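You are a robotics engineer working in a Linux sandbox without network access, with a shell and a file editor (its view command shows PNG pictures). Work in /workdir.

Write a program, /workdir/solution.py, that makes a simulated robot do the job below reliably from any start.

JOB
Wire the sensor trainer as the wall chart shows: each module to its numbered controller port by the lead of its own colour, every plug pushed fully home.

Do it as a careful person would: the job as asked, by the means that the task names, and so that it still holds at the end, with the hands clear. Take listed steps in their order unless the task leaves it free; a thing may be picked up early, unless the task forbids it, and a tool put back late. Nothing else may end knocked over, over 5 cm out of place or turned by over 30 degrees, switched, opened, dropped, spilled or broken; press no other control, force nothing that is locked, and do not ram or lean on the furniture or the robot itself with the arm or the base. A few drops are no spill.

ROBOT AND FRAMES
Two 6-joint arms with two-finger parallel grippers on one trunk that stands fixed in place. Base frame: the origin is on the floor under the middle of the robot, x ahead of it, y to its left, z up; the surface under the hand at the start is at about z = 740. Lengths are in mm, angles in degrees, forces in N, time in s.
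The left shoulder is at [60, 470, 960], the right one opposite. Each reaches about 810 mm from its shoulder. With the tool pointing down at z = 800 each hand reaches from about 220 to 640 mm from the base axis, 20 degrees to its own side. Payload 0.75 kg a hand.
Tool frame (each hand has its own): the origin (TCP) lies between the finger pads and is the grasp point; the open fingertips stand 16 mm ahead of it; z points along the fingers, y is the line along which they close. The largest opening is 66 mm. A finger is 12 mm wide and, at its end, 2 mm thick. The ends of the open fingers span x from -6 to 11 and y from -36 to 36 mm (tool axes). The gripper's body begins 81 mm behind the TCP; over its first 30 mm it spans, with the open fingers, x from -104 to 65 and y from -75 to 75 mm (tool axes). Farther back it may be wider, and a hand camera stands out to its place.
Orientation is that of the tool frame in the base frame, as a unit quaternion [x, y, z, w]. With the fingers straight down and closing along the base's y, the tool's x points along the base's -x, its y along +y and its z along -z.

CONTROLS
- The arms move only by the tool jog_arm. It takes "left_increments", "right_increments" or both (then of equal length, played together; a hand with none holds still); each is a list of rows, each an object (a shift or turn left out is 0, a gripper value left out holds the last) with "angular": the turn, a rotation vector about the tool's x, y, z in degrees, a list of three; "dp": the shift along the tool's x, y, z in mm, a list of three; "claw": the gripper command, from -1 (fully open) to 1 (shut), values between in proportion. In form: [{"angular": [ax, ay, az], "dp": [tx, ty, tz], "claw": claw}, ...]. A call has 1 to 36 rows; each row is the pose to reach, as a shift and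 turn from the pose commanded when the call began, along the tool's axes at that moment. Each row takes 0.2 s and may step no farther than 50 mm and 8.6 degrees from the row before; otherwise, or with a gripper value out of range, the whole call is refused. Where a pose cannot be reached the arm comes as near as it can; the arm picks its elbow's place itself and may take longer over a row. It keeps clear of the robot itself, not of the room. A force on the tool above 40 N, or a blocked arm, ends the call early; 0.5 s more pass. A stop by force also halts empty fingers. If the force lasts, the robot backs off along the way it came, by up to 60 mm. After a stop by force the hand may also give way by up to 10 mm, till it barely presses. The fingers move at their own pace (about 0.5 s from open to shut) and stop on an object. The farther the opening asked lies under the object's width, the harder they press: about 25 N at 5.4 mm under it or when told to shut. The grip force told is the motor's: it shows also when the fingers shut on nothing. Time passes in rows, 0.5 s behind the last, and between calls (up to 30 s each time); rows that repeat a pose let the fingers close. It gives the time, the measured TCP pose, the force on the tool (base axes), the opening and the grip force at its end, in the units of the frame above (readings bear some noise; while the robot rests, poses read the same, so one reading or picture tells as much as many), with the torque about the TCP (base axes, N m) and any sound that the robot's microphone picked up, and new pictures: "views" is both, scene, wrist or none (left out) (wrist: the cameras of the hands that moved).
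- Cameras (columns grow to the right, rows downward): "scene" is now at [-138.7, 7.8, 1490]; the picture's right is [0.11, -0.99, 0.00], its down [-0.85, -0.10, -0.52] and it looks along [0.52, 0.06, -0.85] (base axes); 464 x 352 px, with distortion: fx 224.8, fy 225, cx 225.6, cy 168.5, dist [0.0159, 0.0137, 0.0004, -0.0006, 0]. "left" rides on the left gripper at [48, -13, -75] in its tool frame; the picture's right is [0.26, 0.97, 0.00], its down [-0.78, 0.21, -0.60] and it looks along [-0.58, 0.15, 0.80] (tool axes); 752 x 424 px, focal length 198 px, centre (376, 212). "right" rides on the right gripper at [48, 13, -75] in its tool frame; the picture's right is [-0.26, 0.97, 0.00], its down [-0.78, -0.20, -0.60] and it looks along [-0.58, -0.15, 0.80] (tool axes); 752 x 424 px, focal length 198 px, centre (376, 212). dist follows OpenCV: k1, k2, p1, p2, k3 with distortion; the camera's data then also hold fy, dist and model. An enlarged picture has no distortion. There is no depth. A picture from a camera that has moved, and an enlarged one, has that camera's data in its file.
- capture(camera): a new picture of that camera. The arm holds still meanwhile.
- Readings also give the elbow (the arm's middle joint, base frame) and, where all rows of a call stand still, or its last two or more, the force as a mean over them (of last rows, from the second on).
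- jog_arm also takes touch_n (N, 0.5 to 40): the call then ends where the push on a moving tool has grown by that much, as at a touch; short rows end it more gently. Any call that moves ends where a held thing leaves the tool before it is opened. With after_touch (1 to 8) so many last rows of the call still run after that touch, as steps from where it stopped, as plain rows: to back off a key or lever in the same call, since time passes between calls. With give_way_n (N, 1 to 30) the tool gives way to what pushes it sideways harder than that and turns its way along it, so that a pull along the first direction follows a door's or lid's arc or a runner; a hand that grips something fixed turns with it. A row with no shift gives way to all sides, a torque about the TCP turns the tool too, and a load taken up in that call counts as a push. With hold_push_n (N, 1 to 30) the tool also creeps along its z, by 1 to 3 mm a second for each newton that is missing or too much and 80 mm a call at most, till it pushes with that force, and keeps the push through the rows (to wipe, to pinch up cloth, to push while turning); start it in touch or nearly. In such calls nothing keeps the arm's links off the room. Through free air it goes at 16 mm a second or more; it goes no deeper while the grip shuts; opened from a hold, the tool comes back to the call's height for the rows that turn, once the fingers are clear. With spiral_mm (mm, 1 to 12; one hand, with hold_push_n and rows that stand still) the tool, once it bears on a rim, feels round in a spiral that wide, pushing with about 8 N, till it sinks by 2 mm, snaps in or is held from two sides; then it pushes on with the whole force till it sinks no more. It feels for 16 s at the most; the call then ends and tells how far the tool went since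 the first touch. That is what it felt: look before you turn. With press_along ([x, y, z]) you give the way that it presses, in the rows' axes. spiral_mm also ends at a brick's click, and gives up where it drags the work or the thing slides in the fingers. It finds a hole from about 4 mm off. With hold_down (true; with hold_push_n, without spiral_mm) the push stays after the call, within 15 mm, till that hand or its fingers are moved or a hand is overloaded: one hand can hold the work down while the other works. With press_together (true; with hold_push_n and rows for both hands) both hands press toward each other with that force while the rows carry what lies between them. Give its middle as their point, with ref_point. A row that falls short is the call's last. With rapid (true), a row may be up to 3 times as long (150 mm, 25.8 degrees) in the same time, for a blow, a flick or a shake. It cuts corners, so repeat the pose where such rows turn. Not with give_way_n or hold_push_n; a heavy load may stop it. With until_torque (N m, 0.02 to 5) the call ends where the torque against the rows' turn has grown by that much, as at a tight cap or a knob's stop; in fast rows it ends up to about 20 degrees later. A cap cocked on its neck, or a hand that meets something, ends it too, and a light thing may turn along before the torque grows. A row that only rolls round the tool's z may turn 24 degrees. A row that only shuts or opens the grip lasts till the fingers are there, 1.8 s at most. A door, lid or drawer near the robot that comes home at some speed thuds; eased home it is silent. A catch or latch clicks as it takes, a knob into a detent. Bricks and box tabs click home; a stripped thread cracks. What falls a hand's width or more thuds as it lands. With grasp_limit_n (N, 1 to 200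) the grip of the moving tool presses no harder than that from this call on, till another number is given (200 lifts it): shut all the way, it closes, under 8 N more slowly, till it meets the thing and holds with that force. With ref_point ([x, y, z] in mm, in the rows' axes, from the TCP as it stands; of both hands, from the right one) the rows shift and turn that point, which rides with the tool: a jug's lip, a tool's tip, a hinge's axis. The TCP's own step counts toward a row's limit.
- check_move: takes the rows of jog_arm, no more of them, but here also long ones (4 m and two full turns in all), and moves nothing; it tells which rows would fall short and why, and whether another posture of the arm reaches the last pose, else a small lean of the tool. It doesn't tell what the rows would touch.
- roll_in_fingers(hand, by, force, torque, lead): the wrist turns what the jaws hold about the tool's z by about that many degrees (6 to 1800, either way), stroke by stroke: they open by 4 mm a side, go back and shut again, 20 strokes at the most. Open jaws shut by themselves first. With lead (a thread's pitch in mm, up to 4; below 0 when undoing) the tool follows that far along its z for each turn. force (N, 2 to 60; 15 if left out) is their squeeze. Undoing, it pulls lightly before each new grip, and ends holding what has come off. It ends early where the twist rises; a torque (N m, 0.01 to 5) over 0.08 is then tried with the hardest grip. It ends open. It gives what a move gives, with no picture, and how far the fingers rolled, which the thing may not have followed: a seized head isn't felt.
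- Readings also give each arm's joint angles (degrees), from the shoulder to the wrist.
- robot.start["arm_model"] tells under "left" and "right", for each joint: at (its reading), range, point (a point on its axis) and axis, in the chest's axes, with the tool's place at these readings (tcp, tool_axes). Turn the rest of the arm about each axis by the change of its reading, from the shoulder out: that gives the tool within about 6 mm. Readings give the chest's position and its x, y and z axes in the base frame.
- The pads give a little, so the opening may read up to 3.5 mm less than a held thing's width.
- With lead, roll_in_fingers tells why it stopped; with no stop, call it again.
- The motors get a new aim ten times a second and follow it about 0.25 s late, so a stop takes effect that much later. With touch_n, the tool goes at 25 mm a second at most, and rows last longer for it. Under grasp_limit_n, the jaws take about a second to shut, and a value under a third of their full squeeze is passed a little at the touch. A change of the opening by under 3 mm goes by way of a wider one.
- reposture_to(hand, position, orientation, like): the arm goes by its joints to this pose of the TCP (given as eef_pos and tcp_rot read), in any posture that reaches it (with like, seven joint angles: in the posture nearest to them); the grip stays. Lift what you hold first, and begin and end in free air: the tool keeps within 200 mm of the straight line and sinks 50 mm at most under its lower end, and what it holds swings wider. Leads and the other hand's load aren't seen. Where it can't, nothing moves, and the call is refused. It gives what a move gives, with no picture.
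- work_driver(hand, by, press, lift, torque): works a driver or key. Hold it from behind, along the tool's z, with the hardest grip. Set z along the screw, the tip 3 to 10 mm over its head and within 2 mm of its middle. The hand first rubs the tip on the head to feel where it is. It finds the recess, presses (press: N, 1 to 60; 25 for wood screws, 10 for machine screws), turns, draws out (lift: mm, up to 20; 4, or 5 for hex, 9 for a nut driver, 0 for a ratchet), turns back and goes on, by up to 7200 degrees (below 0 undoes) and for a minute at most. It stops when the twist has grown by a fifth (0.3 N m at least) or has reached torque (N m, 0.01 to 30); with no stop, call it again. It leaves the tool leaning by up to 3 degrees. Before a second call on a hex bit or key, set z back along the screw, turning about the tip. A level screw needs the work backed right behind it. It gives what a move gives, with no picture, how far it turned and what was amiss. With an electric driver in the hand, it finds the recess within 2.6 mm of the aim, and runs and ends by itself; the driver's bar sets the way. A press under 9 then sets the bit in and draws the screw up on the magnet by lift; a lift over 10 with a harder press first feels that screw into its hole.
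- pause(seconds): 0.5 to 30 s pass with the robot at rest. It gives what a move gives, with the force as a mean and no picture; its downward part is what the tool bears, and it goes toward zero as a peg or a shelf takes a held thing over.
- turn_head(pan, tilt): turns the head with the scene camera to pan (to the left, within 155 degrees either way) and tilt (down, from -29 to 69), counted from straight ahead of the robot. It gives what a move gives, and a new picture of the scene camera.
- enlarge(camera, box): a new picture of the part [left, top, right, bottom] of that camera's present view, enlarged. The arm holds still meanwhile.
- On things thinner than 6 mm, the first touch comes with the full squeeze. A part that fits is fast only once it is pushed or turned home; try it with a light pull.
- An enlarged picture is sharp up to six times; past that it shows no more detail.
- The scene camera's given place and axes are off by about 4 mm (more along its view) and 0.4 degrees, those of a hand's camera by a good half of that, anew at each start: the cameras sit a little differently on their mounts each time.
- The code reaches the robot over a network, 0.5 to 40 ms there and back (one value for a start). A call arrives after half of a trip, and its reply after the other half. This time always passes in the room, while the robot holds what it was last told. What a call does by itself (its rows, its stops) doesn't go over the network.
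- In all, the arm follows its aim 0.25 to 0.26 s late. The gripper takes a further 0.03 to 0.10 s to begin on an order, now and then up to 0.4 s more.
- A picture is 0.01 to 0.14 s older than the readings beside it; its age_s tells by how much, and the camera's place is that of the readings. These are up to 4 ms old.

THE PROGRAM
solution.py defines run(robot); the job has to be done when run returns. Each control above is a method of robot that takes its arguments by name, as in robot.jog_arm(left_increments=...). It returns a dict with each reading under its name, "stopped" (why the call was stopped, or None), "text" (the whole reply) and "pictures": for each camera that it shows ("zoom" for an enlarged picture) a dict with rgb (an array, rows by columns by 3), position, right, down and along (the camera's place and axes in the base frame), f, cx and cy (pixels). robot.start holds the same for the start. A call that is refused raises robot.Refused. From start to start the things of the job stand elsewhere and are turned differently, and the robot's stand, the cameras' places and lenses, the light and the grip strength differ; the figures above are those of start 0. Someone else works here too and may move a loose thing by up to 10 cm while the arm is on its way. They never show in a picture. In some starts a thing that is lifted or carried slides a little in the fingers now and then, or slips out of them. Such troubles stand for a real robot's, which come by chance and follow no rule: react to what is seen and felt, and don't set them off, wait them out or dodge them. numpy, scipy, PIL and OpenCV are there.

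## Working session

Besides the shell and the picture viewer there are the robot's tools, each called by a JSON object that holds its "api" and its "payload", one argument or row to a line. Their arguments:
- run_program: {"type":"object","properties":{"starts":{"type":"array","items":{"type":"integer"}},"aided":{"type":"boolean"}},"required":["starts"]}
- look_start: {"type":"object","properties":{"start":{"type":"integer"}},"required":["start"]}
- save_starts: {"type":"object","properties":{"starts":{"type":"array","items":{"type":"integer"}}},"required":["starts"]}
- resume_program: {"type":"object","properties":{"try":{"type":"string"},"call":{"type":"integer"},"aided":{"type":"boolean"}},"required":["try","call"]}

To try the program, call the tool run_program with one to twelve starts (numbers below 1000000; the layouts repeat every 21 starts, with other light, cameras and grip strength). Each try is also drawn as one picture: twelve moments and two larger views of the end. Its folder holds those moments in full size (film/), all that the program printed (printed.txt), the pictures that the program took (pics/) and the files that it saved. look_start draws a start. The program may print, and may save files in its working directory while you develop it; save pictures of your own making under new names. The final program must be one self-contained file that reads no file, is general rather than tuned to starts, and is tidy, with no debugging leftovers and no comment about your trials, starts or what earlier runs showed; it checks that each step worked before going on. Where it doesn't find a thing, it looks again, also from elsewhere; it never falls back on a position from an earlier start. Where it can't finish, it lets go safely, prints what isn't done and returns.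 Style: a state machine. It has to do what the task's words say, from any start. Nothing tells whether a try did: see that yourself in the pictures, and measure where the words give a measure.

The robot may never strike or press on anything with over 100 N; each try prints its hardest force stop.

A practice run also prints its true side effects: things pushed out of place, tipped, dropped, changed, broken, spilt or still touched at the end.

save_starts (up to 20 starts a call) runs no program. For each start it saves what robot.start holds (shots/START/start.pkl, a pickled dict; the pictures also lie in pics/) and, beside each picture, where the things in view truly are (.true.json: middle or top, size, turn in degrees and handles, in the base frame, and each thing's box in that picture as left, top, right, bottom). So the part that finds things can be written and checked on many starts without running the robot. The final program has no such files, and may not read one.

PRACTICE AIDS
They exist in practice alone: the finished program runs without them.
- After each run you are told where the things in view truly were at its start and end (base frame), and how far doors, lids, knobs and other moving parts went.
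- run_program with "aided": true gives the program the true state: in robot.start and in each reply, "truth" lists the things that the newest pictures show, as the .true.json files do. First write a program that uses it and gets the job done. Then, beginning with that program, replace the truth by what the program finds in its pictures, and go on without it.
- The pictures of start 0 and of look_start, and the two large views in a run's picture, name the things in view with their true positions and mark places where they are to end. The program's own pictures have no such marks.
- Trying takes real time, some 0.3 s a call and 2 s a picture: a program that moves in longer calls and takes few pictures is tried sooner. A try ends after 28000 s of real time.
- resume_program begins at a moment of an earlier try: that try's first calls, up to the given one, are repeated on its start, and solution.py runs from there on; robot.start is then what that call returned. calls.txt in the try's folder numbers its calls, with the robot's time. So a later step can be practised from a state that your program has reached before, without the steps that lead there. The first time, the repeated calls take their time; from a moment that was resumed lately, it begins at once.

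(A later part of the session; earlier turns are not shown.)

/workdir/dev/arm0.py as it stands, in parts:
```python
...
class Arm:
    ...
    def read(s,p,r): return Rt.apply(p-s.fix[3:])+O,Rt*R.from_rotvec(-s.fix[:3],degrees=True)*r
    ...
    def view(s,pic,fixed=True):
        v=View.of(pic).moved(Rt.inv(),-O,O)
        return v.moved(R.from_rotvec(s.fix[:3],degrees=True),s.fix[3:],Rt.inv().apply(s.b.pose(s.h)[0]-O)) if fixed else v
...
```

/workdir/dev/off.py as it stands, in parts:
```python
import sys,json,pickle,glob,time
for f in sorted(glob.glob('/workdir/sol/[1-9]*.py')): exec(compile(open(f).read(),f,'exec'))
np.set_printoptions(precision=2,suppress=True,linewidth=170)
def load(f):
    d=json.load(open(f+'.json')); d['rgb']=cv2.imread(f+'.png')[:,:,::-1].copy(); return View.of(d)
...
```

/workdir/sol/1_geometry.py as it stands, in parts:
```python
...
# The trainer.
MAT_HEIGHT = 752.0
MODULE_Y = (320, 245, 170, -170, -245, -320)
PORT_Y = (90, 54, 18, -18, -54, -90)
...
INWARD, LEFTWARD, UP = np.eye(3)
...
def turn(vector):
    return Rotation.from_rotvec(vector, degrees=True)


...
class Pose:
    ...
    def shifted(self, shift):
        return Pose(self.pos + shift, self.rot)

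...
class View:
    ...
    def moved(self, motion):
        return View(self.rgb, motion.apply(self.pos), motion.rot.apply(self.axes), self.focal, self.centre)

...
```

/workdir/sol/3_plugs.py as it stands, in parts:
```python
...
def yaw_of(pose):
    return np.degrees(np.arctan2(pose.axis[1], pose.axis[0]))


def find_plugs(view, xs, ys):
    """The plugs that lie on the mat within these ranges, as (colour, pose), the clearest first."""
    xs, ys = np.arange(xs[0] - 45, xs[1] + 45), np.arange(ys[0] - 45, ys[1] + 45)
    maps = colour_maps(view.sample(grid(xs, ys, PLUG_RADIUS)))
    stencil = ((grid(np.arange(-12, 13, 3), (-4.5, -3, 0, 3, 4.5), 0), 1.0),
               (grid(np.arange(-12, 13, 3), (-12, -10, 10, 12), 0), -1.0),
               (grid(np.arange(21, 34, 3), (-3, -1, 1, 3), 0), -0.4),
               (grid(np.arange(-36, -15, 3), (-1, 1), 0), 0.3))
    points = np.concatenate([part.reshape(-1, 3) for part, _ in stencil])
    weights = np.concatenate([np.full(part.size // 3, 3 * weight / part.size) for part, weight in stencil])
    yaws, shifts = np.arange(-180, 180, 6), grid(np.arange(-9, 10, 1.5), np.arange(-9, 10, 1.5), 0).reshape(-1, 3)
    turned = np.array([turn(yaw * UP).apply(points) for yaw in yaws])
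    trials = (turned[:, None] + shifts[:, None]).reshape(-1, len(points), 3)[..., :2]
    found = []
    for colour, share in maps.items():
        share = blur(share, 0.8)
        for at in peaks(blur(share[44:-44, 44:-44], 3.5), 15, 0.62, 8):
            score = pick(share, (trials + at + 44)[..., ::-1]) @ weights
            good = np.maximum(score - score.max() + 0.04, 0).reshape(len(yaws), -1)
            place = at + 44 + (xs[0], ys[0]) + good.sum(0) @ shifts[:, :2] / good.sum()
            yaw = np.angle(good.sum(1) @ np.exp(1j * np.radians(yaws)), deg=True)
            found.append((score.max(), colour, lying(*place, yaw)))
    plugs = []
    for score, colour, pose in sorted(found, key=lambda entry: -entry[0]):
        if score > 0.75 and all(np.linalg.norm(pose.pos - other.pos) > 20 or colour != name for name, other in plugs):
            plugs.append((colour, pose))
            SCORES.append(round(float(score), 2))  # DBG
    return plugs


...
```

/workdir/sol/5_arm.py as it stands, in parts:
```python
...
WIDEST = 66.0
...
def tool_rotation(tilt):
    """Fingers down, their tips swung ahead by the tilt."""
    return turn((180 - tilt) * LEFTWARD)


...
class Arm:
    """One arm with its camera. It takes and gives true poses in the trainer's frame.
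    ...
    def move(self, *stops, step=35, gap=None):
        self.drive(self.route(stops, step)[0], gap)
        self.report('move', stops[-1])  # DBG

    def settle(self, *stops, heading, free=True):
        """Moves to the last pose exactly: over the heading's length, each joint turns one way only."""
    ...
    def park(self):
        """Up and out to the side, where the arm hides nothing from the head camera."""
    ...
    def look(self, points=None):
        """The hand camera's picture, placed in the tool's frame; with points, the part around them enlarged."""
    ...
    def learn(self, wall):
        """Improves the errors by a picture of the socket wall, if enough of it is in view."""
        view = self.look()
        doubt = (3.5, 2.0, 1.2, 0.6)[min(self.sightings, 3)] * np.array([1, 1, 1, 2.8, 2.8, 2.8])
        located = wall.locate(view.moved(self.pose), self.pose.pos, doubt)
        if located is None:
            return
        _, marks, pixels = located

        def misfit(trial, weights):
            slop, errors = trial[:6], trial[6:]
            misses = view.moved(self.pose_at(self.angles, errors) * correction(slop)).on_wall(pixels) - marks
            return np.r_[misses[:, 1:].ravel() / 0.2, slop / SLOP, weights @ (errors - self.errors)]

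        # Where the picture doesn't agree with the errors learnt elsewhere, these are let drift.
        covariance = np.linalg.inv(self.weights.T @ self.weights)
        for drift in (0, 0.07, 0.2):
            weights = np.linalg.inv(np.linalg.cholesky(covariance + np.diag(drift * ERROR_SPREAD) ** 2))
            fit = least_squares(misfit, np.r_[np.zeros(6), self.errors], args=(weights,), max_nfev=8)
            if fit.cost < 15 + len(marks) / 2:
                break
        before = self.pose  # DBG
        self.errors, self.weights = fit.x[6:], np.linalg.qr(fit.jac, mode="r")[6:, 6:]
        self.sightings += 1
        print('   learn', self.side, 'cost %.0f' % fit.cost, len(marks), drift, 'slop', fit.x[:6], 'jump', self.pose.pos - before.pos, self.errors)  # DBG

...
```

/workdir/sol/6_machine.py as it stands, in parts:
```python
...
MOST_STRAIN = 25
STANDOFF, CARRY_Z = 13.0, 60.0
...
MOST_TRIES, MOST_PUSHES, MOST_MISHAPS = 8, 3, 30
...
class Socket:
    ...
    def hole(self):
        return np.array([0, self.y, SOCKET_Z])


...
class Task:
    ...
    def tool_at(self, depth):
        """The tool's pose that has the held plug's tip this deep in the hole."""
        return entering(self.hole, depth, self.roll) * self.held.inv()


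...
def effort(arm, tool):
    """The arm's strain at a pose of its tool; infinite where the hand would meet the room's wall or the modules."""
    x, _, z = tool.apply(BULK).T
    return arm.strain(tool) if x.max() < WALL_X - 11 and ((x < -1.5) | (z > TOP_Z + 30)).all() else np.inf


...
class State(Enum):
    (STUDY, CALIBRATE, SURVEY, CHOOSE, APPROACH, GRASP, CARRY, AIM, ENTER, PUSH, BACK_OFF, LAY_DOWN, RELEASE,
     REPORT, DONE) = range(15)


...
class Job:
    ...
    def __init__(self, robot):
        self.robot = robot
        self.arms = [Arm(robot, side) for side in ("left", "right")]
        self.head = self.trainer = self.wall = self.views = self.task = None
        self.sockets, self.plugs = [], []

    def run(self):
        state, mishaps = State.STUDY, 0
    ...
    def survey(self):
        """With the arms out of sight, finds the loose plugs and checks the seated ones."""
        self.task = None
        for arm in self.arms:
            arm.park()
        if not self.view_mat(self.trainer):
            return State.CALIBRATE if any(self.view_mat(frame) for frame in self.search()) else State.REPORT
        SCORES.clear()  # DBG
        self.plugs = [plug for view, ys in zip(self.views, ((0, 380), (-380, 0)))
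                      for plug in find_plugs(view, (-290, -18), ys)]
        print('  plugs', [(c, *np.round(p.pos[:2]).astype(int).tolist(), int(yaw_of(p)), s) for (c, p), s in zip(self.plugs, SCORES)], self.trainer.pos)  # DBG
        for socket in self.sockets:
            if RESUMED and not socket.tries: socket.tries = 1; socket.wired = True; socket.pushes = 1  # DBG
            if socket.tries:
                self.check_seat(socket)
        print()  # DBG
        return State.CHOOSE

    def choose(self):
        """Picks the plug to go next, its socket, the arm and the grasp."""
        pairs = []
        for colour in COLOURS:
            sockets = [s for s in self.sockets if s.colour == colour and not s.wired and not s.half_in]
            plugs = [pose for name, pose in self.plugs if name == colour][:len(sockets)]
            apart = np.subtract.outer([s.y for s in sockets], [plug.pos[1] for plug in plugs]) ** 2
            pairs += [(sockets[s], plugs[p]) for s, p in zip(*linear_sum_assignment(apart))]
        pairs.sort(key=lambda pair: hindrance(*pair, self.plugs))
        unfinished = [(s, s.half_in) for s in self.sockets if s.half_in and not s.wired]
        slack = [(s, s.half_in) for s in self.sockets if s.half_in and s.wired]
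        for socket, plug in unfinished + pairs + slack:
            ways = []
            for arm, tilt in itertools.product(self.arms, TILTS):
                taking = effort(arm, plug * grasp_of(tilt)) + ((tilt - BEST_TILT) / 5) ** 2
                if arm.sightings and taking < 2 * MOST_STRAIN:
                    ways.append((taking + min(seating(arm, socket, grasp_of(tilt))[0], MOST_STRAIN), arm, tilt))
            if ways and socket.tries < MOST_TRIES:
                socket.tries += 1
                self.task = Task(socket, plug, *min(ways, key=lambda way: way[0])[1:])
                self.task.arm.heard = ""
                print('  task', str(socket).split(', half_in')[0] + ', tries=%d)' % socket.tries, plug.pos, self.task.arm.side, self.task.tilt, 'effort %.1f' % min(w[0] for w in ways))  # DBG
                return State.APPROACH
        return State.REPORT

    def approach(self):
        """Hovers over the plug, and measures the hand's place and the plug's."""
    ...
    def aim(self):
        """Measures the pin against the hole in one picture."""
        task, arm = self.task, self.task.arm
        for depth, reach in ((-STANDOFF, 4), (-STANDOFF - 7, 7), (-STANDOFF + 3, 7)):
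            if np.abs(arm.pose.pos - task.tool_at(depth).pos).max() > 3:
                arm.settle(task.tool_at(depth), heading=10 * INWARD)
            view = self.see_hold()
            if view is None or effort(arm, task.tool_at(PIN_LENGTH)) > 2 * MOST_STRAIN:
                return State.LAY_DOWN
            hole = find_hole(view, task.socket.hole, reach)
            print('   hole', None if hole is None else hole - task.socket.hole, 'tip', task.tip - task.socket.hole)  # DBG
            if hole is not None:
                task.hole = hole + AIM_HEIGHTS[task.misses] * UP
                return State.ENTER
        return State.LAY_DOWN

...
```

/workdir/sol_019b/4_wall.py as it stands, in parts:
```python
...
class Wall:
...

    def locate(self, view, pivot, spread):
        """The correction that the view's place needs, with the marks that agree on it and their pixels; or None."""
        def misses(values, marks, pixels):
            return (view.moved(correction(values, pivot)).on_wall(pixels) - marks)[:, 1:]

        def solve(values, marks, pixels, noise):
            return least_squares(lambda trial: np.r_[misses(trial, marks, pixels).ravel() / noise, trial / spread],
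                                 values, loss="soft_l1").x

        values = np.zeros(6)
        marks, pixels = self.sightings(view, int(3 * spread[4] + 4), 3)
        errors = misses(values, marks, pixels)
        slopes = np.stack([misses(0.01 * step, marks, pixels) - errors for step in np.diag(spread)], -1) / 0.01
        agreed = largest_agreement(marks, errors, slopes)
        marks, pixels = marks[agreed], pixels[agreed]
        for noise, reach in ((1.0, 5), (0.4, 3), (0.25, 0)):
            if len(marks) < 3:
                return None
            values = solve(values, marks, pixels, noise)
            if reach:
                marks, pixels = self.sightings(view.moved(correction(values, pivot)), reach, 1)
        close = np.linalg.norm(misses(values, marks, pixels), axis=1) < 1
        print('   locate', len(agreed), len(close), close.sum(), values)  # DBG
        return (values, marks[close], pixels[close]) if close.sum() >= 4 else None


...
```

```bash
cd /workdir; python3 - <<'E'
def sub(f, a, b):
    f='/workdir/sol/'+f
    s=open(f).read(); assert a in s, (f,a); open(f,'w').write(s.replace(a,b))
sub('5_arm.py','''        doubt = (3.5, 2.0, 1.2, 0.6)[min(self.sightings, 3)] * np.array([1, 1, 1, 2.8, 2.8, 2.8])
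        located = wall.locate(view.moved(self.pose), self.pose.pos, doubt)
        if located is None:
            return
        _, marks, pixels = located
''','''        for doubt, least in (((3.5, 2.0, 1.2, 0.6)[min(self.sightings, 3)], 4), (2.0, 6)):
            located = wall.locate(view.moved(self.pose), self.pose.pos, doubt * np.repeat((1, 2.8), 3), least)
            if located is not None:
                break
        else:
            return
        _, marks, pixels = located
''')
sub('4_wall.py','def locate(self, view, pivot, spread):','def locate(self, view, pivot, spread, least=4):')
sub('4_wall.py','if close.sum() >= 4 else None','if close.sum() >= least else None')
sub('6_machine.py','''        for depth, reach in ((-STANDOFF, 4), (-STANDOFF - 7, 7), (-STANDOFF + 3, 7)):
            if np.abs(arm.pose.pos - task.tool_at(depth).pos).max() > 3:
                arm.settle(task.tool_at(depth), heading=10 * INWARD)
''','''        for nearer, aside, reach in ((0, 0, 4), (0, -4, 7), (-7, 0, 7), (3, 4, 7)):
            front = task.tool_at(nearer - STANDOFF).shifted(aside * arm.mirror * LEFTWARD)
            if np.abs(arm.pose.pos - front.pos).max() > 3:
                arm.settle(front, heading=10 * INWARD)
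''')
sub('6_machine.py','"""Measures the pin against the hole in one picture."""','"""Measures the pin against the hole in one picture; from another place, if a finger hides the hole."""')
sub('6_machine.py','''    (STUDY, CALIBRATE, SURVEY, CHOOSE, APPROACH, GRASP, CARRY, AIM, ENTER, PUSH, BACK_OFF, LAY_DOWN, RELEASE,
     REPORT, DONE) = range(15)''','''    (STUDY, CALIBRATE, SURVEY, SEEK, CHOOSE, APPROACH, GRASP, CARRY, AIM, ENTER, PUSH, BACK_OFF, LAY_DOWN, RELEASE,
     REPORT, DONE) = range(16)''')
sub('6_machine.py','''        self.sockets, self.plugs = [], []
''','''        self.sockets, self.plugs, self.sought = [], [], False
''')
sub('6_machine.py','''        self.task = None
        for arm in self.arms:
            arm.park()
        if not self.view_mat''','''        self.task, self.sought = None, False
        for arm in self.arms:
            arm.park()
        if not self.view_mat''')
sub('6_machine.py','''        print()  # DBG
        return State.CHOOSE
''','''        print()  # DBG
        self.plugs = [p for p in self.plugs if p[0] not in BLIND]  # DBG
        return State.CHOOSE

    def seek(self):
        """Looks again for plugs that the head camera missed: with each hand, from above the mat and beside it."""
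        for arm in self.arms:
            for y in arm.mirror * np.arange(350, -100, -140):
                pose = Pose(np.array([-120, y, 150]), tool_rotation(0))
                if arm.sightings and effort(arm, pose) < MOST_STRAIN:
                    arm.move(pose, step=45, gap=WIDEST)
                    for colour, plug in find_plugs(arm.look().moved(arm.pose), MAT_X, (y - 110, y + 110)):
                        print('   sought', colour, plug.pos, int(yaw_of(plug)), is_new(colour, plug, self.plugs))  # DBG
                        if is_new(colour, plug, self.plugs):
                            self.plugs.append((colour, plug))
            arm.park()
        self.sought = True
        return State.CHOOSE
''')
sub('6_machine.py','find_plugs(view, (-290, -18), ys)]','find_plugs(view, MAT_X, ys)]')
sub('6_machine.py','''                return State.APPROACH
        return State.REPORT
''','''                return State.APPROACH
        waiting = any(not s.wired and s.tries < MOST_TRIES for s in self.sockets)
        return State.SEEK if waiting and not self.sought else State.REPORT
''')
sub('1_geometry.py','''MAT_HEIGHT = 752.0
''','''MAT_HEIGHT, MAT_X = 752.0, (-290, -18)
''')
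sub('3_plugs.py','''        if score > 0.75 and all(np.linalg.norm(pose.pos - other.pos) > 20 or colour != name for name, other in plugs):
''','''        if score > 0.75 and is_new(colour, pose, plugs):
''')
sub('3_plugs.py','''def find_plugs(view''','''def is_new(colour, pose, plugs):
    return all(name != colour or np.linalg.norm(pose.pos - other.pos) > 20 for name, other in plugs)


def find_plugs(view''')
open('/workdir/sol/debug.py','a').write("BLIND = ('white', 'green')\n")
E
cat > dev/g15.py <<'E'
exec(open('/workdir/dev/off.py').read())
st=pickle.load(open('/workdir/shots/0/start.pkl','rb'))
class R: start=st; n=0
for d in sorted(glob.glob('/workdir/runs/0[12][07]_start*')):
    vs,tp,tq=pickle.load(open(d+'/wall.pkl','rb')); TR=Pose(tp,Rotation.from_quat(tq))
    out=[]
    for s in('left','right'):
        a=Arm(R,s); a.frame=Pose(np.r_[tp[:2],MAT_HEIGHT],turn(yaw_of(TR)*UP))
        out+=['%5.1f'%effort(a,Pose(np.array([-120,y,150]),tool_rotation(0))) for y in a.mirror*np.arange(350,-100,-140)]+['|']
    print(d[-12:],np.round(tp),*out)
E
python3 dev/g15.py; ./build.sh
```

```text
1281 solution.pyTraceback (most recent call last):
  File "/workdir/dev/g15.py", line 5, in <module>
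    vs,tp,tq=pickle.load(open(d+'/wall.pkl','rb')); TR=Pose(tp,Rotation.from_quat(tq))
                         ~~~~^^^^^^^^^^^^^^^^^^^^
FileNotFoundError: [Errno 2] No such file or directory: '/workdir/runs/010_start0/wall.pkl'
```

```bash
cd /workdir; sed -i "s#runs/0\[12\]\[07\]_start\*#runs/0[12][07]_start1??#" dev/g15.py; python3 dev/g15.py; grep -n -E '^[0-9]+ (SURVEY|CHOOSE)' runs/020_start116/printed.txt | head -30 | tr '\n' ';'
```

```text
017_start106 [495.  37. 749.]   0.0   0.0   0.0   inf |   0.0   0.0   0.0   inf |
017_start107 [562.   8. 750.]   0.0   0.0   0.0   inf |   0.0   0.0   0.0   inf |
017_start108 [545.  94. 752.]   0.0   0.0   0.0   0.9 |   0.0   0.0   inf   inf |
017_start109 [488.  76. 747.]   0.0   0.0   0.0   0.0 |   0.0   0.0   0.1   inf |
017_start110 [496.  77. 756.]   0.0   0.0   0.0   0.0 |   0.0   0.0   0.7   inf |
017_start111 [540. 120. 735.]   0.0   0.0   0.0   0.0 |   0.0   0.0   inf   inf |
017_start112 [550.  75. 751.]   0.0   0.0   0.0   inf |   0.0   0.0   inf   inf |
017_start114 [494.  17. 752.]   0.0   0.0   0.0   inf |   0.0   0.0   0.0   inf |
017_start115 [504. 130. 752.]   0.0   0.0   0.0   0.0 |   0.0   0.0   inf   inf |
017_start118 [542. 113. 754.]   0.0   0.0   0.0   0.0 |   0.0   0.0   inf   inf |
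017_start121 [490. 197. 758.]   0.0   0.0   0.0   0.0 |   0.0   0.0   inf   inf |
017_start124 [497.  57. 757.]   0.0   0.0   0.0   1.9 |   0.0   0.0   0.0   inf |
020_start113 [538. 173. 754.]   0.0   0.0   0.0   0.0 |   0.0   0.0   inf   inf |
020_start115 [504. 130. 752.]   0.0   0.0   0.0   0.0 |   0.0   0.0   inf   inf |
020_start116 [506.  55. 751.]   0.0   0.0   0.0   7.3 |   0.0   0.0   0.0   inf |
020_start117 [492.  12. 753.]   0.0   0.0   0.0   inf |   0.0   0.0   0.0   inf |
26:24 SURVEY 22.9;31:26 CHOOSE 22.9;66:48 SURVEY 50.7 blue port 4;71:51 CHOOSE 52.6;109:75 SURVEY 80.9 red port 2;114:78 CHOOSE 82.6;149:100 SURVEY 109.5 blue its module;154:103 CHOOSE 111.2;189:125 SURVEY 139.6 green port 1;194:128 CHOOSE 141.2;227:150 SURVEY 168.5 yellow port 3;232:153 CHOOSE 170.3;269:177 SURVEY 198.7 yellow its module;274:180 CHOOSE 200.5;311:204 SURVEY 228.2 red its module;316:207 CHOOSE 230.0;351:229 SURVEY 258.4 orange port 5;356:232 CHOOSE 260.3;393:256 SURVEY 290.8 green its module;398:259 CHOOSE 292.5;432:281 SURVEY 321.2 white port 6;437:284 CHOOSE 323.2;468:306 SURVEY 349.7 white its module;473:309 CHOOSE 351.2;508:331 SURVEY 379.3 orange its module;513:334 CHOOSE 381.0;530:346 SURVEY 396.4 yellow its module;535:349 CHOOSE 398.1;
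```

{"api": "run_program", "payload": {
  "starts": [119,120]
}}

```text
start 119: the program ran to its end; ended at 791 s after 723 calls; force stops 0; side effects: none; picture: runs/021_start119/film.png
truly, at the start (base frame, mm): red patch lead middle [349.0, 285.0, 754.0]; red plug middle [470.0, 313.0, 758.0], turned -89.0 degrees; red plug middle [471.0, 261.0, 758.0], turned -89.0 degrees; yellow patch lead middle [348.0, 403.0, 754.0]; yellow plug middle [469.0, 431.0, 758.0], turned -89.0 degrees; yellow plug middle [469.0, 379.0, 758.0], turned -89.0 degrees; blue patch lead middle [351.0, 167.0, 754.0]; blue plug middle [472.0, 195.0, 758.0], turned -89.0 degrees; blue plug middle [472.0, 143.0, 758.0], turned -89.0 degrees; green patch lead middle [352.0, 49.0, 754.0]; green plug middle [474.0, 25.0, 758.0], turned -89.0 degrees; white patch lead middle [355.0, -187.0, 754.0]; white plug middle [476.0, -159.0, 758.0], turned -89.0 degrees; white plug middle [477.0, -211.0, 758.0], turned -89.0 degrees; orange patch lead middle [353.0, -69.0, 754.0]; orange plug middle [475.0, -41.0, 758.0], turned -89.0 degrees
truly, at the end (base frame, mm): red patch lead middle [437.0, 288.0, 767.0]; red plug middle [538.0, 164.0, 780.0], turned -89.0 degrees; yellow patch lead middle [429.0, 251.0, 765.0]; yellow plug middle [539.0, 128.0, 780.0], turned -90.0 degrees; blue patch lead middle [425.0, 182.0, 764.0]; blue plug middle [540.0, 92.0, 780.0], turned -90.0 degrees; green patch lead middle [399.0, 138.0, 761.0]; green plug middle [537.0, 200.0, 780.0], turned -89.0 degrees; green plug middle [484.0, 22.0, 758.0], turned -113.0 degrees; white patch lead middle [411.0, -72.0, 759.0]; white plug middle [541.0, 20.0, 780.0], turned -87.0 degrees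; white plug middle [488.0, -214.0, 758.0], turned -126.0 degrees; orange patch lead middle [446.0, -78.0, 765.0]; orange plug middle [541.0, 56.0, 780.0], turned -88.0 degrees; orange plug middle [547.0, -210.0, 780.0], turned -89.0 degrees
0.75;  seat -170 False 10.0 0.00;  seat 90 True 13.6 0.65;  seat 170 True 13.7 0.66;  seat -18 True 13.9 0.69;  seat -245 False 7.0 0.11;  seat -90 True 14.7 0.63;
702 CHOOSE 768.3
702 SEEK 768.3
   703 move left [-121.23  349.57  150.42] err [-1.23 -0.43  0.42] [-0.29  0.3   0.23] F [-5.3  1.1  0.2] gap 66.0
   705 move left [-121.22  209.3   150.3 ] err [-1.22 -0.7   0.3 ] [ 0.05  0.43 -0.49] F [-6.1  2.  -0.8] gap 66.0
   707 move left [-121.29   70.05  149.79] err [-1.29  0.05 -0.21] [ 0.08  0.3  -0.46] F [-6.8  4.1 -0.4] gap 66.0
   sought green [-203.38   -1.69    6.  ] 4 True
   709 move left [-121.94  -70.76  149.77] err [-1.94 -0.76 -0.23] [ 0.01  0.11 -0.61] F [-9.5 11.  -1.5] gap 66.0
   sought green [-69.86 -84.83   6.  ] -24 True
   712 move right [-121.25 -349.88  149.79] err [-1.25  0.12 -0.21] [-0.23  0.36  0.35] F [-4.7 -2.8  0.1] gap 66.0
   sought white [ -66.72 -319.37    6.  ] -36 True
   714 move right [-121.94 -209.92  149.92] err [-1.94  0.08 -0.08] [-0.32  0.08  0.33] F [-6.2 -6.   0.5] gap 66.0
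716 CHOOSE 783.4
  task Socket(colour='green', name='its module', y=-170, wired=False, tries=8) [-203.38   -1.69    6.  ] left 27 effort 14.3
716 APPROACH 783.4 green its module
   717 move left [-223.57   -3.59   64.17] err [-0.32 -0.48  0.42] [-0.01  0.16  0.18] F [ 0.7 -1.3  1.7] gap 18.0
   locate 9 7 7 [-0.13  0.03  0.02 -0.01  0.11 -0.07]
   learn left cost 1 7 0 slop [ 0.08  0.03 -0.07  0.06  0.04  0.03] jump [-0.01  0.01 -0.01] [-0.41 -0.26  0.54  0.79 -0.41  2.61  5.37  3.45  5.49 -0.16 -0.28 -0.04 -0.03 -1.74  2.22]
   plug 0.05 [-206.38   -6.78    5.35] [ 0.92  0.39 -0.01] moved [-3.   -5.09 -0.65]
719 RELEASE 786.9 green its module
   720 move left [-280.41   -3.68  163.26] err [-0.58  1.29 -0.93] [ 0.06 -0.03  0.11] F [-0.3  1.2 -4.5] gap 18.0
720 SURVEY 788.9 green its module
   locate 14 13 13 [ 0.05  0.    0.03 -0.01  0.03 -0.06]
   locate 17 15 15 [ 0.01  0.    0.03 -0.   -0.01  0.09]
  plugs [('white', -69, -323, -36, 1.17), ('green', -69, -86, -24, 0.99)] [556.32 113.83 751.17]
  seat 320 True 13.5 0.61;  seat 54 True 13.6 0.65;  seat -320 True 13.8 0.64;  seat -54 True 13.9 0.70;  seat 245 True 13.7 0.59;  seat 18 True 13.6 0.67;  seat -170 False 10.0 0.00;  seat 90 True 13.6 0.68;  seat 170 True 13.7 0.63;  seat -18 True 14.2 0.70;  seat -245 False 7.0 0.13;  seat -90 True 14.8 0.61;
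723 CHOOSE 791.0
723 REPORT 791.0
Not done: the green lead is not home in its module.
Not done: the white lead is not home in its module.

start 120: the program ran to its end; ended at 817 s after 719 calls; force stops 0; side effects: none; picture: runs/021_start120/film.png
truly, at the start (base frame, mm): red patch lead middle [355.0, 232.0, 754.0]; red plug middle [476.0, 259.0, 758.0], turned -90.0 degrees; red plug middle [476.0, 207.0, 758.0], turned -90.0 degrees; yellow patch lead middle [354.0, 351.0, 754.0]; yellow plug middle [475.0, 377.0, 758.0], turned -90.0 degrees; yellow plug middle [475.0, 325.0, 758.0], turned -90.0 degrees; blue patch lead middle [355.0, 115.0, 754.0]; blue plug middle [477.0, 141.0, 758.0], turned -90.0 degrees; blue plug middle [477.0, 89.0, 758.0], turned -90.0 degrees; green patch lead middle [356.0, -4.0, 754.0]; green plug middle [477.0, 23.0, 758.0], turned -90.0 degrees; green plug middle [478.0, -29.0, 758.0], turned -90.0 degrees; white patch lead middle [357.0, -240.0, 754.0]; white plug middle [479.0, -213.0, 758.0], turned -90.0 degrees; white plug middle [479.0, -265.0, 758.0], turned -90.0 degrees; orange patch lead middle [357.0, -121.0, 754.0]
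truly, at the end (base frame, mm): red patch lead middle [440.0, 235.0, 767.0]; red plug middle [540.0, 111.0, 780.0], turned -89.0 degrees; yellow patch lead middle [432.0, 198.0, 765.0]; yellow plug middle [541.0, 75.0, 780.0], turned -90.0 degrees; blue patch lead middle [427.0, 128.0, 764.0]; blue plug middle [542.0, 39.0, 780.0], turned -89.0 degrees; green patch lead middle [389.0, 97.0, 761.0]; green plug middle [540.0, 146.0, 780.0], turned -89.0 degrees; green plug middle [458.0, -6.0, 758.0], turned -100.0 degrees; white patch lead middle [427.0, -115.0, 769.0]; white plug middle [543.0, -33.0, 780.0], turned -89.0 degrees; white plug middle [543.0, -189.0, 780.0], turned -89.0 degrees; orange patch lead middle [502.0, -137.0, 790.0]; orange plug middle [542.0, 3.0, 780.0], turned -90.0 degrees; orange plug middle [547.0, -262.0, 780.0], turned -92.0 degrees
.11] [ 0.11  0.07 -0.32] F [ 1.5 -2.7  2.3] gap 18.2
   locate 4 4 4 [ 0.05  0.03  0.03 -0.04  0.01 -0.13]
   learn left cost 0 4 0 slop [-0.01  0.02 -0.01  0.1   0.01  0.04] jump [-0.01  0.01 -0.01] [ 0.38  0.36 -0.93 -2.17  1.02  0.41  0.11  2.91  0.61  0.23 -0.08 -0.01 -0.33 -0.05  0.85]
   plug 0.70 [-67.96 -84.76   5.71] [ 0.84 -0.54  0.  ] moved [ 0.26 -1.43 -0.29]
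702 GRASP 790.4 green its module
   703 settle left [-69.28 -83.06  27.57] err [ 3.72 -1.53 11.14] [-0.6  -0.72 -0.35] F [-5.6  7.9  7.8] gap 17.9 [ 0.19  0.91  0.14 -0.07 -0.03  0.66]
   plug 0.62 [-70.15 -83.99   5.08] [ 0.83 -0.5  -0.25] moved [-2.19  0.77 -0.63]
   heel off [4.93 1.68 7.68]
   705 settle left [-62.2  -97.16 136.32] err [ 11.72 -14.72 121.24] [-8.47 -6.88 -0.49] F [  9.9 -12.7   0.4] gap 18.2 [ -0.01  18.77 -16.67   0.3    8.79  -0.28]
   plug 0.69 [-67.66 -84.81   4.98] [ 0.84 -0.54 -0.03] moved [ 2.49 -0.82 -0.09]
   heel off [ 11.6   -8.06 117.43]
   707 settle left [-73.78 -81.09  20.29] err [ 2.09 -1.5   7.98] [-0.3  -0.42 -0.22] F [-10.4  11.2   7.3] gap 18.2 [ 0.06  0.56  0.35 -0.03 -0.36  0.4 ]
   plug 0.63 [-68.46 -84.44   4.47] [ 0.83 -0.54 -0.12] moved [-0.8   0.37 -0.52]
   heel off [-1.27  0.17  0.29]
710 CARRY 800.7 green its module
   711 move left [-73.87 -80.07  44.24] err [-0.48  0.86 -4.13] [0.29 0.39 0.02] F [ 0.4 -1.7 -6.8] gap 10.6
   held 0.52 [ 0.71  0.19 12.96] tilt 29.5 yaw 0.5 tip [-22.79   0.44  26.24]
   seating inf -30
712 LAY_DOWN 801.6 green its module
   spot [-100.  -60.    6.] 4.0
   713 settle left [-106.02  -60.84   20.4 ] err [-0.27 -0.7   1.77] [ 0.07  0.04 -0.42] F [-6.1  9.1  4.3] gap 10.6 [-0.02  0.18  0.02 -0.16 -0.05  0.56]
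713 RELEASE 810.4 green its module
   716 move left [-162.63  -61.63  120.46] err [ 0.39 -1.31 -0.51] [-0.19  0.09 -0.03] F [  6.2 -10.9  -3.1] gap 17.6
716 SURVEY 814.5 green its module
   locate 13 12 12 [ 0.04  0.    0.12 -0.01  0.08 -0.07]
   locate 15 14 14 [-0.03  0.01  0.02 -0.   -0.05  0.23]
  plugs [('green', -96, -61, -12, 1.21)] [556.64  63.75 758.66]
  seat 320 True 13.6 0.62;  seat 54 True 13.9 0.65;  seat -320 True 13.6 0.71;  seat -54 True 14.0 0.74;  seat 245 True 13.9 0.62;  seat 18 True 13.8 0.73;  seat -170 False 10.0 0.00;  seat 90 True 14.0 0.64;  seat 170 True 13.4 0.58;  seat -18 True 13.6 0.68;  seat -245 False 11.7 0.81;  seat -90 True 15.0 0.84;
719 CHOOSE 816.5
719 REPORT 816.5
Not done: the green lead is not home in its module.
Not done: the white lead is not home in its module.
```

```bash
cd /workdir; python3 dev/sum.py runs/021_* | cut -c1-330 | grep -v -E '^(blu|red|yel)'; grep -h sought runs/021_start120/printed.txt | head -50
```

```text
== runs/021_start119
 **CALIBRATE@10
ora -203>-320 #1 R22 e0.0 @26 t=23.2 p0.91 p0.80 heel(0.6,1.6,-0.5) h0.58/22.5 r0 h0.52/22.5 hole(0.5,0.3) c0.75 m0.51 IN(4.1,-0.4,-0.1) <snap  10.5 32.8> P12:16.3
ora -151>-54 #1 R27 e8.8 @76 t=78.9 p0.88 p0.86 heel(0.8,0.9,0.4) h0.73/28.8 r30 h0.65/29.0 hole(-0.6,0.2) c0.22 m0.79 IN(4.5,-0.4,0.4) <snap  10.5 32.9> P12:12.2 P15:12.3 <None stopped stopped in row 3 (right hand): the arm was blocked; the commanded p> !!PUSH was broken off: stopped i
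ora -54>-54 #2 L27 e1.1 @237 t=259.0 p0.91 p0.83 heel(0.5,0.3,-2.1) h0.63/29.7 P12:12.2 P15:12.3 P18:16.5
gre -35>90 #1 L22 e0.0 @268 t=296.6 p0.80 p0.79 heel(0.8,-0.3,-0.5) h0.64/24.0 r0 h0.62/26.7 hole(-0.1,1.4) c1.09 m0.12 IN(4.2,0.2,0.3) <snap  10.5 32.6> P12:13.2
whi -265>-90 #1 R27 e4.5 @307 t=338.7 p0.90 p0.85 heel(-0.3,1.7,-0.4) h0.61/27.8 r20 h0.60/27.0 hole(-0.4,0.5) c1.09 m0.67 IN(5.3,-1.1,0.2) <snap  10.8 33.2> P12:11.8 P15:12.0 <None stopped stopped in row 5 (right hand): the arm was blocked; the commanded p> !!PUSH was broken off: stopped i
whi -319>-245 #1 R22 e0.0 @348 t=385.0 p0.21
whi -319>-245 #2 R22 e0.0 @369 t=407.3 p0.18
whi -318>-245 #3 R22 e0.0 @390 t=429.6 p0.19
whi -322>-245 #4 R22 e0.0 @411 t=451.8 p0.93 p0.78 heel(-0.1,3.0,1.5) p0.80 heel(-0.8,0.6,1.4) p0.85 heel(-1.4,-0.1,1.8)
ora -320>-320 #2 R22 e0.0 @424 t=464.6 p0.83 p0.78 heel(-0.3,0.6,-3.7) h0.55/23.0 P12:15.3
whi -319>-245 #5 R22 e0.0 @468 t=514.1 p0.14
whi -318>-245 #6 R22 e0.0 @489 t=536.2 p0.24
whi -318>-245 #7 R22 e0.0 @510 t=558.3 p0.23
whi -317>-245 #8 R22 e0.0 @531 t=580.3 p0.22
gre 2>-170 #1 L27 e14.6 @569 t=623.8 p0.07
gre 1>-170 #2 L27 e14.5 @590 t=646.3 p0.04
gre 0>-170 #3 L27 e14.5 @611 t=669.1 p0.04
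gre 4>-170 #4 L27 e14.5 @632 t=691.9 p0.20
gre -1>-170 #5 L27 e14.4 @653 t=714.7 p0.03
gre 4>-170 #6 L27 e14.4 @674 t=737.7 p0.10
gre 2>-170 #7 L27 e14.3 @695 t=760.4 p0.27
gre -2>-170 #8 L27 e14.3 @716 t=783.4 p0.05 **REPORT@723
Not done: the green lead is not home in its module.
Not done: the white lead is not home in its module.
['  seat 320 True 13.5 0.61;  seat 54 True 13.6 0.65;  seat -320 True 13.8 0.64;  seat -54 True 13.9 0.70;  seat 245 True 13.7 0.59;  seat 18 True 13.6 0.67;  seat -170 False 10.0 0.00;  seat 90 True 13.6 0.68;  seat 170 True 13.7 0.63;  seat -18 True 14.2 0.70;  seat -245 False 7.0 0.13;  seat -90 True 14.8 0.61;']
== runs/021_start120
 **CALIBRATE@10
ora -203>-320 #1 R22 e0.0 @26 t=23.4 p0.89 p0.82 heel(1.0,2.4,0.3) p0.81 heel(0.0,0.1,0.3) h0.72/24.2 r0 h0.63/25.5 hole(0.1,-0.8) c0.52 m0.74 IN(4.2,-0.4,0.1) <snap  10.6 31.3> P12:15.7
ora -151>-54 #1 R22 e3.0 @82 t=87.7 p0.91 p0.81 heel(0.7,0.5,0.4) h0.82/25.3 r20 h0.75/24.3 hole(0.2,0.0) c0.14 m1.06 IN(3.9,-0.3,0.2) <snap  10.6 31.4> P12:13.5
gre -34>90 #1 L22 e0.1 @250 t=281.1 p0.89 p0.82 heel(0.0,-1.5,0.1) h0.70/23.8 r0 h0.73/22.5 hole(-0.1,0.1) c0.35 m0.14 IN(4.9,0.1,0.3) <snap  10.6 30.7> P12:15.1
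whi -268>-90 #1 R22 e0.7 @289 t=325.3 p0.94 p0.82 heel(1.7,1.5,-0.4) h0.63/23.0 r10 h0.75/23.4 hole(-0.0,-0.2) c0.78 m1.41 IN(5.1,-1.0,0.2) <snap  10.6 31.4> P12:12.2 P15:12.7 P18:15.6
whi -321>-245 #1 R22 e0.0 @330 t=372.0 p0.69 p0.66 heel(0.4,3.0,-0.0) p0.57 heel(3.1,-0.1,-2.7) p0.60 heel(-0.5,-1.1,-1.0) h0.69/20.9 r0 h0.61/18.6 hole(-0.0,-0.5) c0.53 m0.73 IN(5.8,-0.3,0.0) P12:13.4 P15:13.9 P18:15.1 h0.60/21.4
whi -245>-245 #2 R22 e0.0 @363 t=407.0 p0.87 p0.84 heel(-1.0,2.3,-3.0) p0.81 heel(-0.7,1.4,-3.2) h0.62/25.7 P12:9.0 P15:10.2 P18:13.5 h0.65/28.8
whi -245>-245 #3 R22 e0.0 @384 t=430.7 p0.91 p0.78 heel(0.6,1.3,-2.9) h0.61/26.2 P12:8.9 P15:9.9 P18:11.5 h0.64/26.9
whi -245>-245 #4 R22 e0.0 @403 t=452.3 p0.90 p0.71 heel(-0.6,0.8,-2.8) h0.61/25.2 P12:8.9 P15:9.6 P18:10.9 h0.59/27.1
whi -245>-245 #5 R22 e0.0 @422 t=474.0 p0.93 p0.81 heel(1.1,3.6,-1.5) p0.77 heel(-0.9,-0.2,-3.1) h0.72/25.5 P12:9.0 P15:10.1 P18:12.6 h0.56/26.7
whi -245>-245 #6 R22 e0.0 @443 t=497.2 p0.90 p0.77 heel(0.9,0.7,-2.6) h0.66/24.9 P12:9.9 P15:10.4 P18:11.6 h0.64/27.8
whi -245>-245 #7 R22 e0.0 @462 t=518.5 p0.91 p0.78 heel(1.1,1.4,-3.4) h0.62/24.8 P12:9.1 P15:10.3 P18:12.4 h0.57/26.9
whi -245>-245 #8 R22 e0.0 @481 t=540.3 p0.90 p0.85 heel(0.0,2.2,-2.5) h0.63/23.0 P12:10.8 P15:11.1 P18:11.8 h0.58/27.1
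gre -85>-170 #1 R27 e7.3 @514 t=577.4 p0.75 p0.31
gre -83>-170 #2 L27 e26.7 @537 t=604.1 p0.75 p0.59 heel(6.4,-0.5,11.6) p0.72 heel(4.6,-1.0,11.0) p0.66 heel(3.0,-0.3,9.1)
gre -83>-170 #3 L27 e26.7 @564 t=634.1 p0.75 p0.60 heel(5.4,-0.1,9.0) p0.65 heel(4.2,-0.4,8.5) p0.70 heel(1.1,-0.7,7.8)
gre -82>-170 #4 L27 e26.6 @591 t=664.1 p0.74 p0.61 heel(4.8,0.3,8.3) p0.66 heel(3.1,0.0,7.7) p0.66 heel(2.8,-0.2,7.2)
gre -82>-170 #5 L27 e26.6 @618 t=694.4 p0.74 p0.68 heel(5.4,0.2,8.6) p0.63 heel(3.6,0.0,7.9) p0.67 heel(0.6,-0.3,7.6)
gre -82>-170 #6 L27 e26.7 @645 t=724.8 p0.77 p0.59 heel(4.7,0.9,7.5) p0.59 heel(3.4,0.6,6.9) p0.59 heel(1.0,0.1,6.2)
gre -83>-170 #7 L27 e26.7 @672 t=754.9 p0.72 p0.57 heel(3.3,1.5,6.7) p0.60 heel(4.0,-0.0,6.2) p0.70 heel(10.2,-7.2,77.8)
gre -83>-170 #8 L27 e26.7 @699 t=786.1 p0.70 p0.62 heel(4.9,1.7,7.7) p0.69 heel(11.6,-8.1,117.4) p0.63 heel(-1.3,0.2,0.3) h0.52/29.5 r-30 **LAY_DOWN@712 **REPORT@719
Not done: the green lead is not home in its module.
Not done: the white lead is not home in its module.
['  seat 320 True 13.6 0.62;  seat 54 True 13.9 0.65;  seat -320 True 13.6 0.71;  seat -54 True 14.0 0.74;  seat 245 True 13.9 0.62;  seat 18 True 13.8 0.73;  seat -170 False 10.0 0.00;  seat 90 True 14.0 0.64;  seat 170 True 13.4 0.58;  seat -18 True 13.6 0.68;  seat -245 False 11.7 0.81;  seat -90 True 15.0 0.84;']
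   sought green [-71.99 -33.99   6.  ] 0 True
   sought white [ -68.89 -320.63    6.  ] 0 True
   sought white [ -77.13 -267.65    6.  ] 0 True
   sought white [ -68.43 -268.58    6.  ] 0 False
   sought green [-71.08 -33.     6.  ] 0 False
   sought green [-71.02 -85.1    6.  ] 0 True
   sought green [-209.17   -0.83    6.  ] 5 True
   sought white [ -68.99 -320.77    6.  ] 0 True
   sought white [ -75.89 -268.21    6.  ] 0 True
   sought white [ -68.6  -269.03    6.  ] 0 False
   sought green [-68.21 -85.95   6.  ] -18 True
   sought white [ -67.53 -321.27    6.  ] -32 True
   sought green [-69.09 -85.81   6.  ] -24 True
   sought green [-70.3  -84.81   6.  ] -24 True
   sought white [-212.7  -145.34    6.  ] -6 True
   sought white [-219.02 -171.28    6.  ] -12 True
   sought green [-70.01 -83.37   6.  ] -29 True
   sought white [-214.76 -147.61    6.  ] -12 True
   sought white [-248.37 -164.01    6.  ] -50 True
   sought green [-68.83 -83.4    6.  ] -29 True
   sought white [-275.24 -146.98    6.  ] -7 True
   sought white [-209.42 -156.94    6.  ] 84 True
   sought green [-69.16 -82.13   6.  ] -29 True
   sought orange [ -13.45 -313.81    6.  ] 171 True
   sought white [-211.96 -143.14    6.  ] -6 True
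   sought white [-218.54 -169.85    6.  ] -11 True
   sought green [-68.64 -82.49   6.  ] -29 True
   sought orange [ -14.08 -313.47    6.  ] 170 True
   sought white [-212.69 -143.3     6.  ] -6 True
   sought white [-218.34 -169.44    6.  ] -11 True
   sought green [-67.66 -82.27   6.  ] -29 True
   sought white [-213.66 -145.84    6.  ] -6 True
   sought white [-219.51 -168.23    6.  ] -12 True
   sought green [-68.7  -83.33   6.  ] -30 True
   sought white [-221.39 -156.2     6.  ] -9 True
   sought green [-68.23 -83.33   6.  ] -30 True
```

View /workdir/runs/021_start120/film.png

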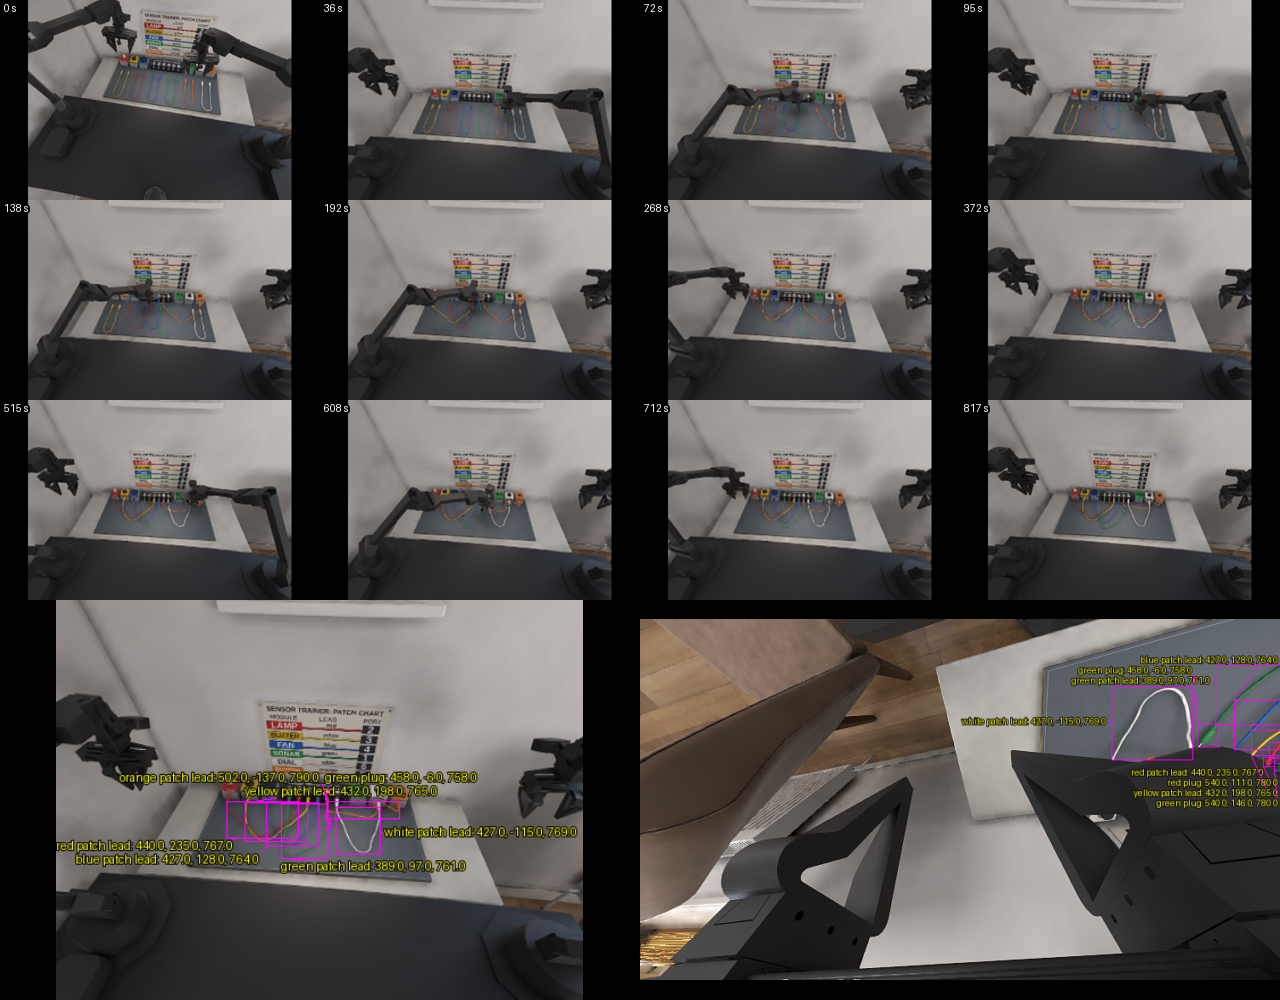

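```bash
cd /workdir; grep -A26 '^672 APPROACH' runs/021_start120/printed.txt | cut -c1-260; sed -n 674,686p runs/021_start120/calls.txt;  sed -n 700,709p runs/021_start120/calls.txt; cat > dev/pics.py <<'E'
import cv2,numpy as np,glob,sys
d=sys.argv[1]; fs=[f for p in sys.argv[2:] for f in sorted(glob.glob(d+'/'+p))]
print([f.split('/')[-1] for f in fs])
ims=[cv2.imread(f) for f in fs]
ims=[cv2.resize(i,(int(i.shape[1]*340/i.shape[0]),340)) for i in ims]
W=max(i.shape[1] for i in ims); C=3
m=np.zeros((340*((len(ims)+C-1)//C),W*C,3),np.uint8)
for k,i in enumerate(ims): m[k//C*340:k//C*340+340,k%C*W:k%C*W+i.shape[1]]=i
cv2.imwrite('/workdir/tmp/m.png',m)
E
python3 dev/pics.py runs/021_start120 'd33*.jpg' 'd34[4-9].jpg' 'd35*.jpg' 'd36[0-9].jpg' 'd70[1-5].jpg'
```

```text
672 APPROACH 754.9 green its module
   673 move left [-86.06 -73.05  63.49] err [-0.17  0.22 -0.26] [ 0.22  0.19 -0.17] F [ 2.1 -1.8  1.6] gap 18.2
   locate 4 4 4 [ 0.05  0.    0.02 -0.09 -0.01  0.01]
   learn left cost 0 4 0 slop [-0.03  0.01  0.    0.04 -0.01 -0.04] jump [-0.01  0.    0.  ] [ 0.38  0.35 -0.93 -2.17  1.02  0.4   0.1   2.89  0.59  0.23 -0.09 -0.01 -0.33 -0.04  0.86]
   plug 0.72 [-68.33 -84.49   5.89] [ 0.84 -0.54 -0.  ] moved [ 0.37 -1.17 -0.11]
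675 GRASP 759.2 green its module
   676 settle left [-70.22 -82.83  27.19] err [ 3.1  -1.5  10.53] [-0.8  -0.72 -0.2 ] F [-6.3  7.7  8. ] gap 17.9 [ 0.16  1.04 -0.28  0.01  0.38  0.3 ]
   plug 0.57 [-69.17 -84.75   6.11] [ 0.84 -0.54  0.01] moved [-0.84 -0.26  0.21]
   heel off [3.31 1.48 6.68]
   678 settle left [-71.14 -84.22  25.85] err [ 4.65 -3.05 10.85] [-0.68 -0.82 -0.01] F [-6.   7.9  8.4] gap 17.9 [ 0.12  0.47  0.93  0.16 -0.35  0.17]
   plug 0.60 [-70.07 -84.09   4.85] [ 0.84 -0.49 -0.23] moved [-0.9   0.66 -1.26]
   heel off [ 3.97 -0.01  6.16]
   680 settle left [-63.33 -95.75  98.06] err [ 12.27 -14.35  85.05] [-5.78 -4.22 -0.03] F [ 0.  -0.8 -1.2] gap 18.2 [ 0.15  8.2  -1.56 -0.24  0.52  0.12]
   plug 0.70 [-68.05 -85.13   6.12] [ 0.84 -0.54 -0.04] moved [ 2.02 -1.05  1.27]
   heel off [10.17 -7.22 77.82]
681 RELEASE 765.9 green its module
   682 move left [-113.55  -89.59  203.4 ] err [-0.22 -1.67  3.25] [-0.28  0.06 -0.35] F [ 10.8 -14.3   0.7] gap 18.2
682 SURVEY 767.8 green its module
   locate 13 12 12 [ 0.04  0.    0.11  0.01  0.05 -0.07]
   locate 15 14 14 [-0.03  0.01  0.01 -0.04 -0.07  0.24]
  plugs [('green', -69, -83, -29, 0.91)] [556.63  63.76 758.66]
  seat 320 True 13.7 0.67;  seat 54 True 14.0 0.72;  seat -320 True 13.8 0.69;  seat -54 True 13.3 0.79;  seat 245 True 13.5 0.63;  seat 18 True 13.7 0.74;  seat -170 False 10.0 0.00;  seat 90 True 14.0 0.68;  seat 170 True 13.7 0.66;  seat -18 True 13.6 0.68;
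685 CHOOSE 770.1
685 SEEK 770.1
   686 move left [-119.13  349.54  150.31] err [ 0.87 -0.46  0.31] [ 0.    0.25 -0.48] F [-5.5  1.   0.4] gap 65.9
   688 move left [-121.01  208.24  149.54] err [-1.01 -1.76 -0.46] [-0.02  0.04 -0.35] F [-6.7  3.1 -1. ] gap 65.9
   690 move left [-121.55   68.34  147.58] err [-1.55 -1.66 -2.42] [-0.23 -0.14 -0.58] F [-6.8  6.4 -1. ] gap 65.9
674 759.2 s capture
675 759.4 s enlarge
676 761.5 s jog_arm
677 761.5 s enlarge
678 763.4 s jog_arm
679 763.4 s enlarge
680 765.9 s jog_arm
681 766.0 s enlarge
682 767.8 s jog_arm
683 770.1 s reposture_to
684 770.1 s enlarge
685 770.4 s enlarge
686 773.5 s jog_arm
700 790.4 s jog_arm
701 790.4 s capture
702 790.7 s enlarge
703 792.7 s jog_arm
704 792.8 s enlarge
705 795.5 s jog_arm
706 795.5 s enlarge
707 798.2 s jog_arm
708 798.3 s enlarge
709 799.4 s jog_arm
['d333.jpg', 'd335.jpg', 'd337.jpg', 'd339.jpg', 'd346.jpg', 'd357.jpg', 'd366.jpg', 'd368.jpg', 'd702.jpg', 'd704.jpg']
```

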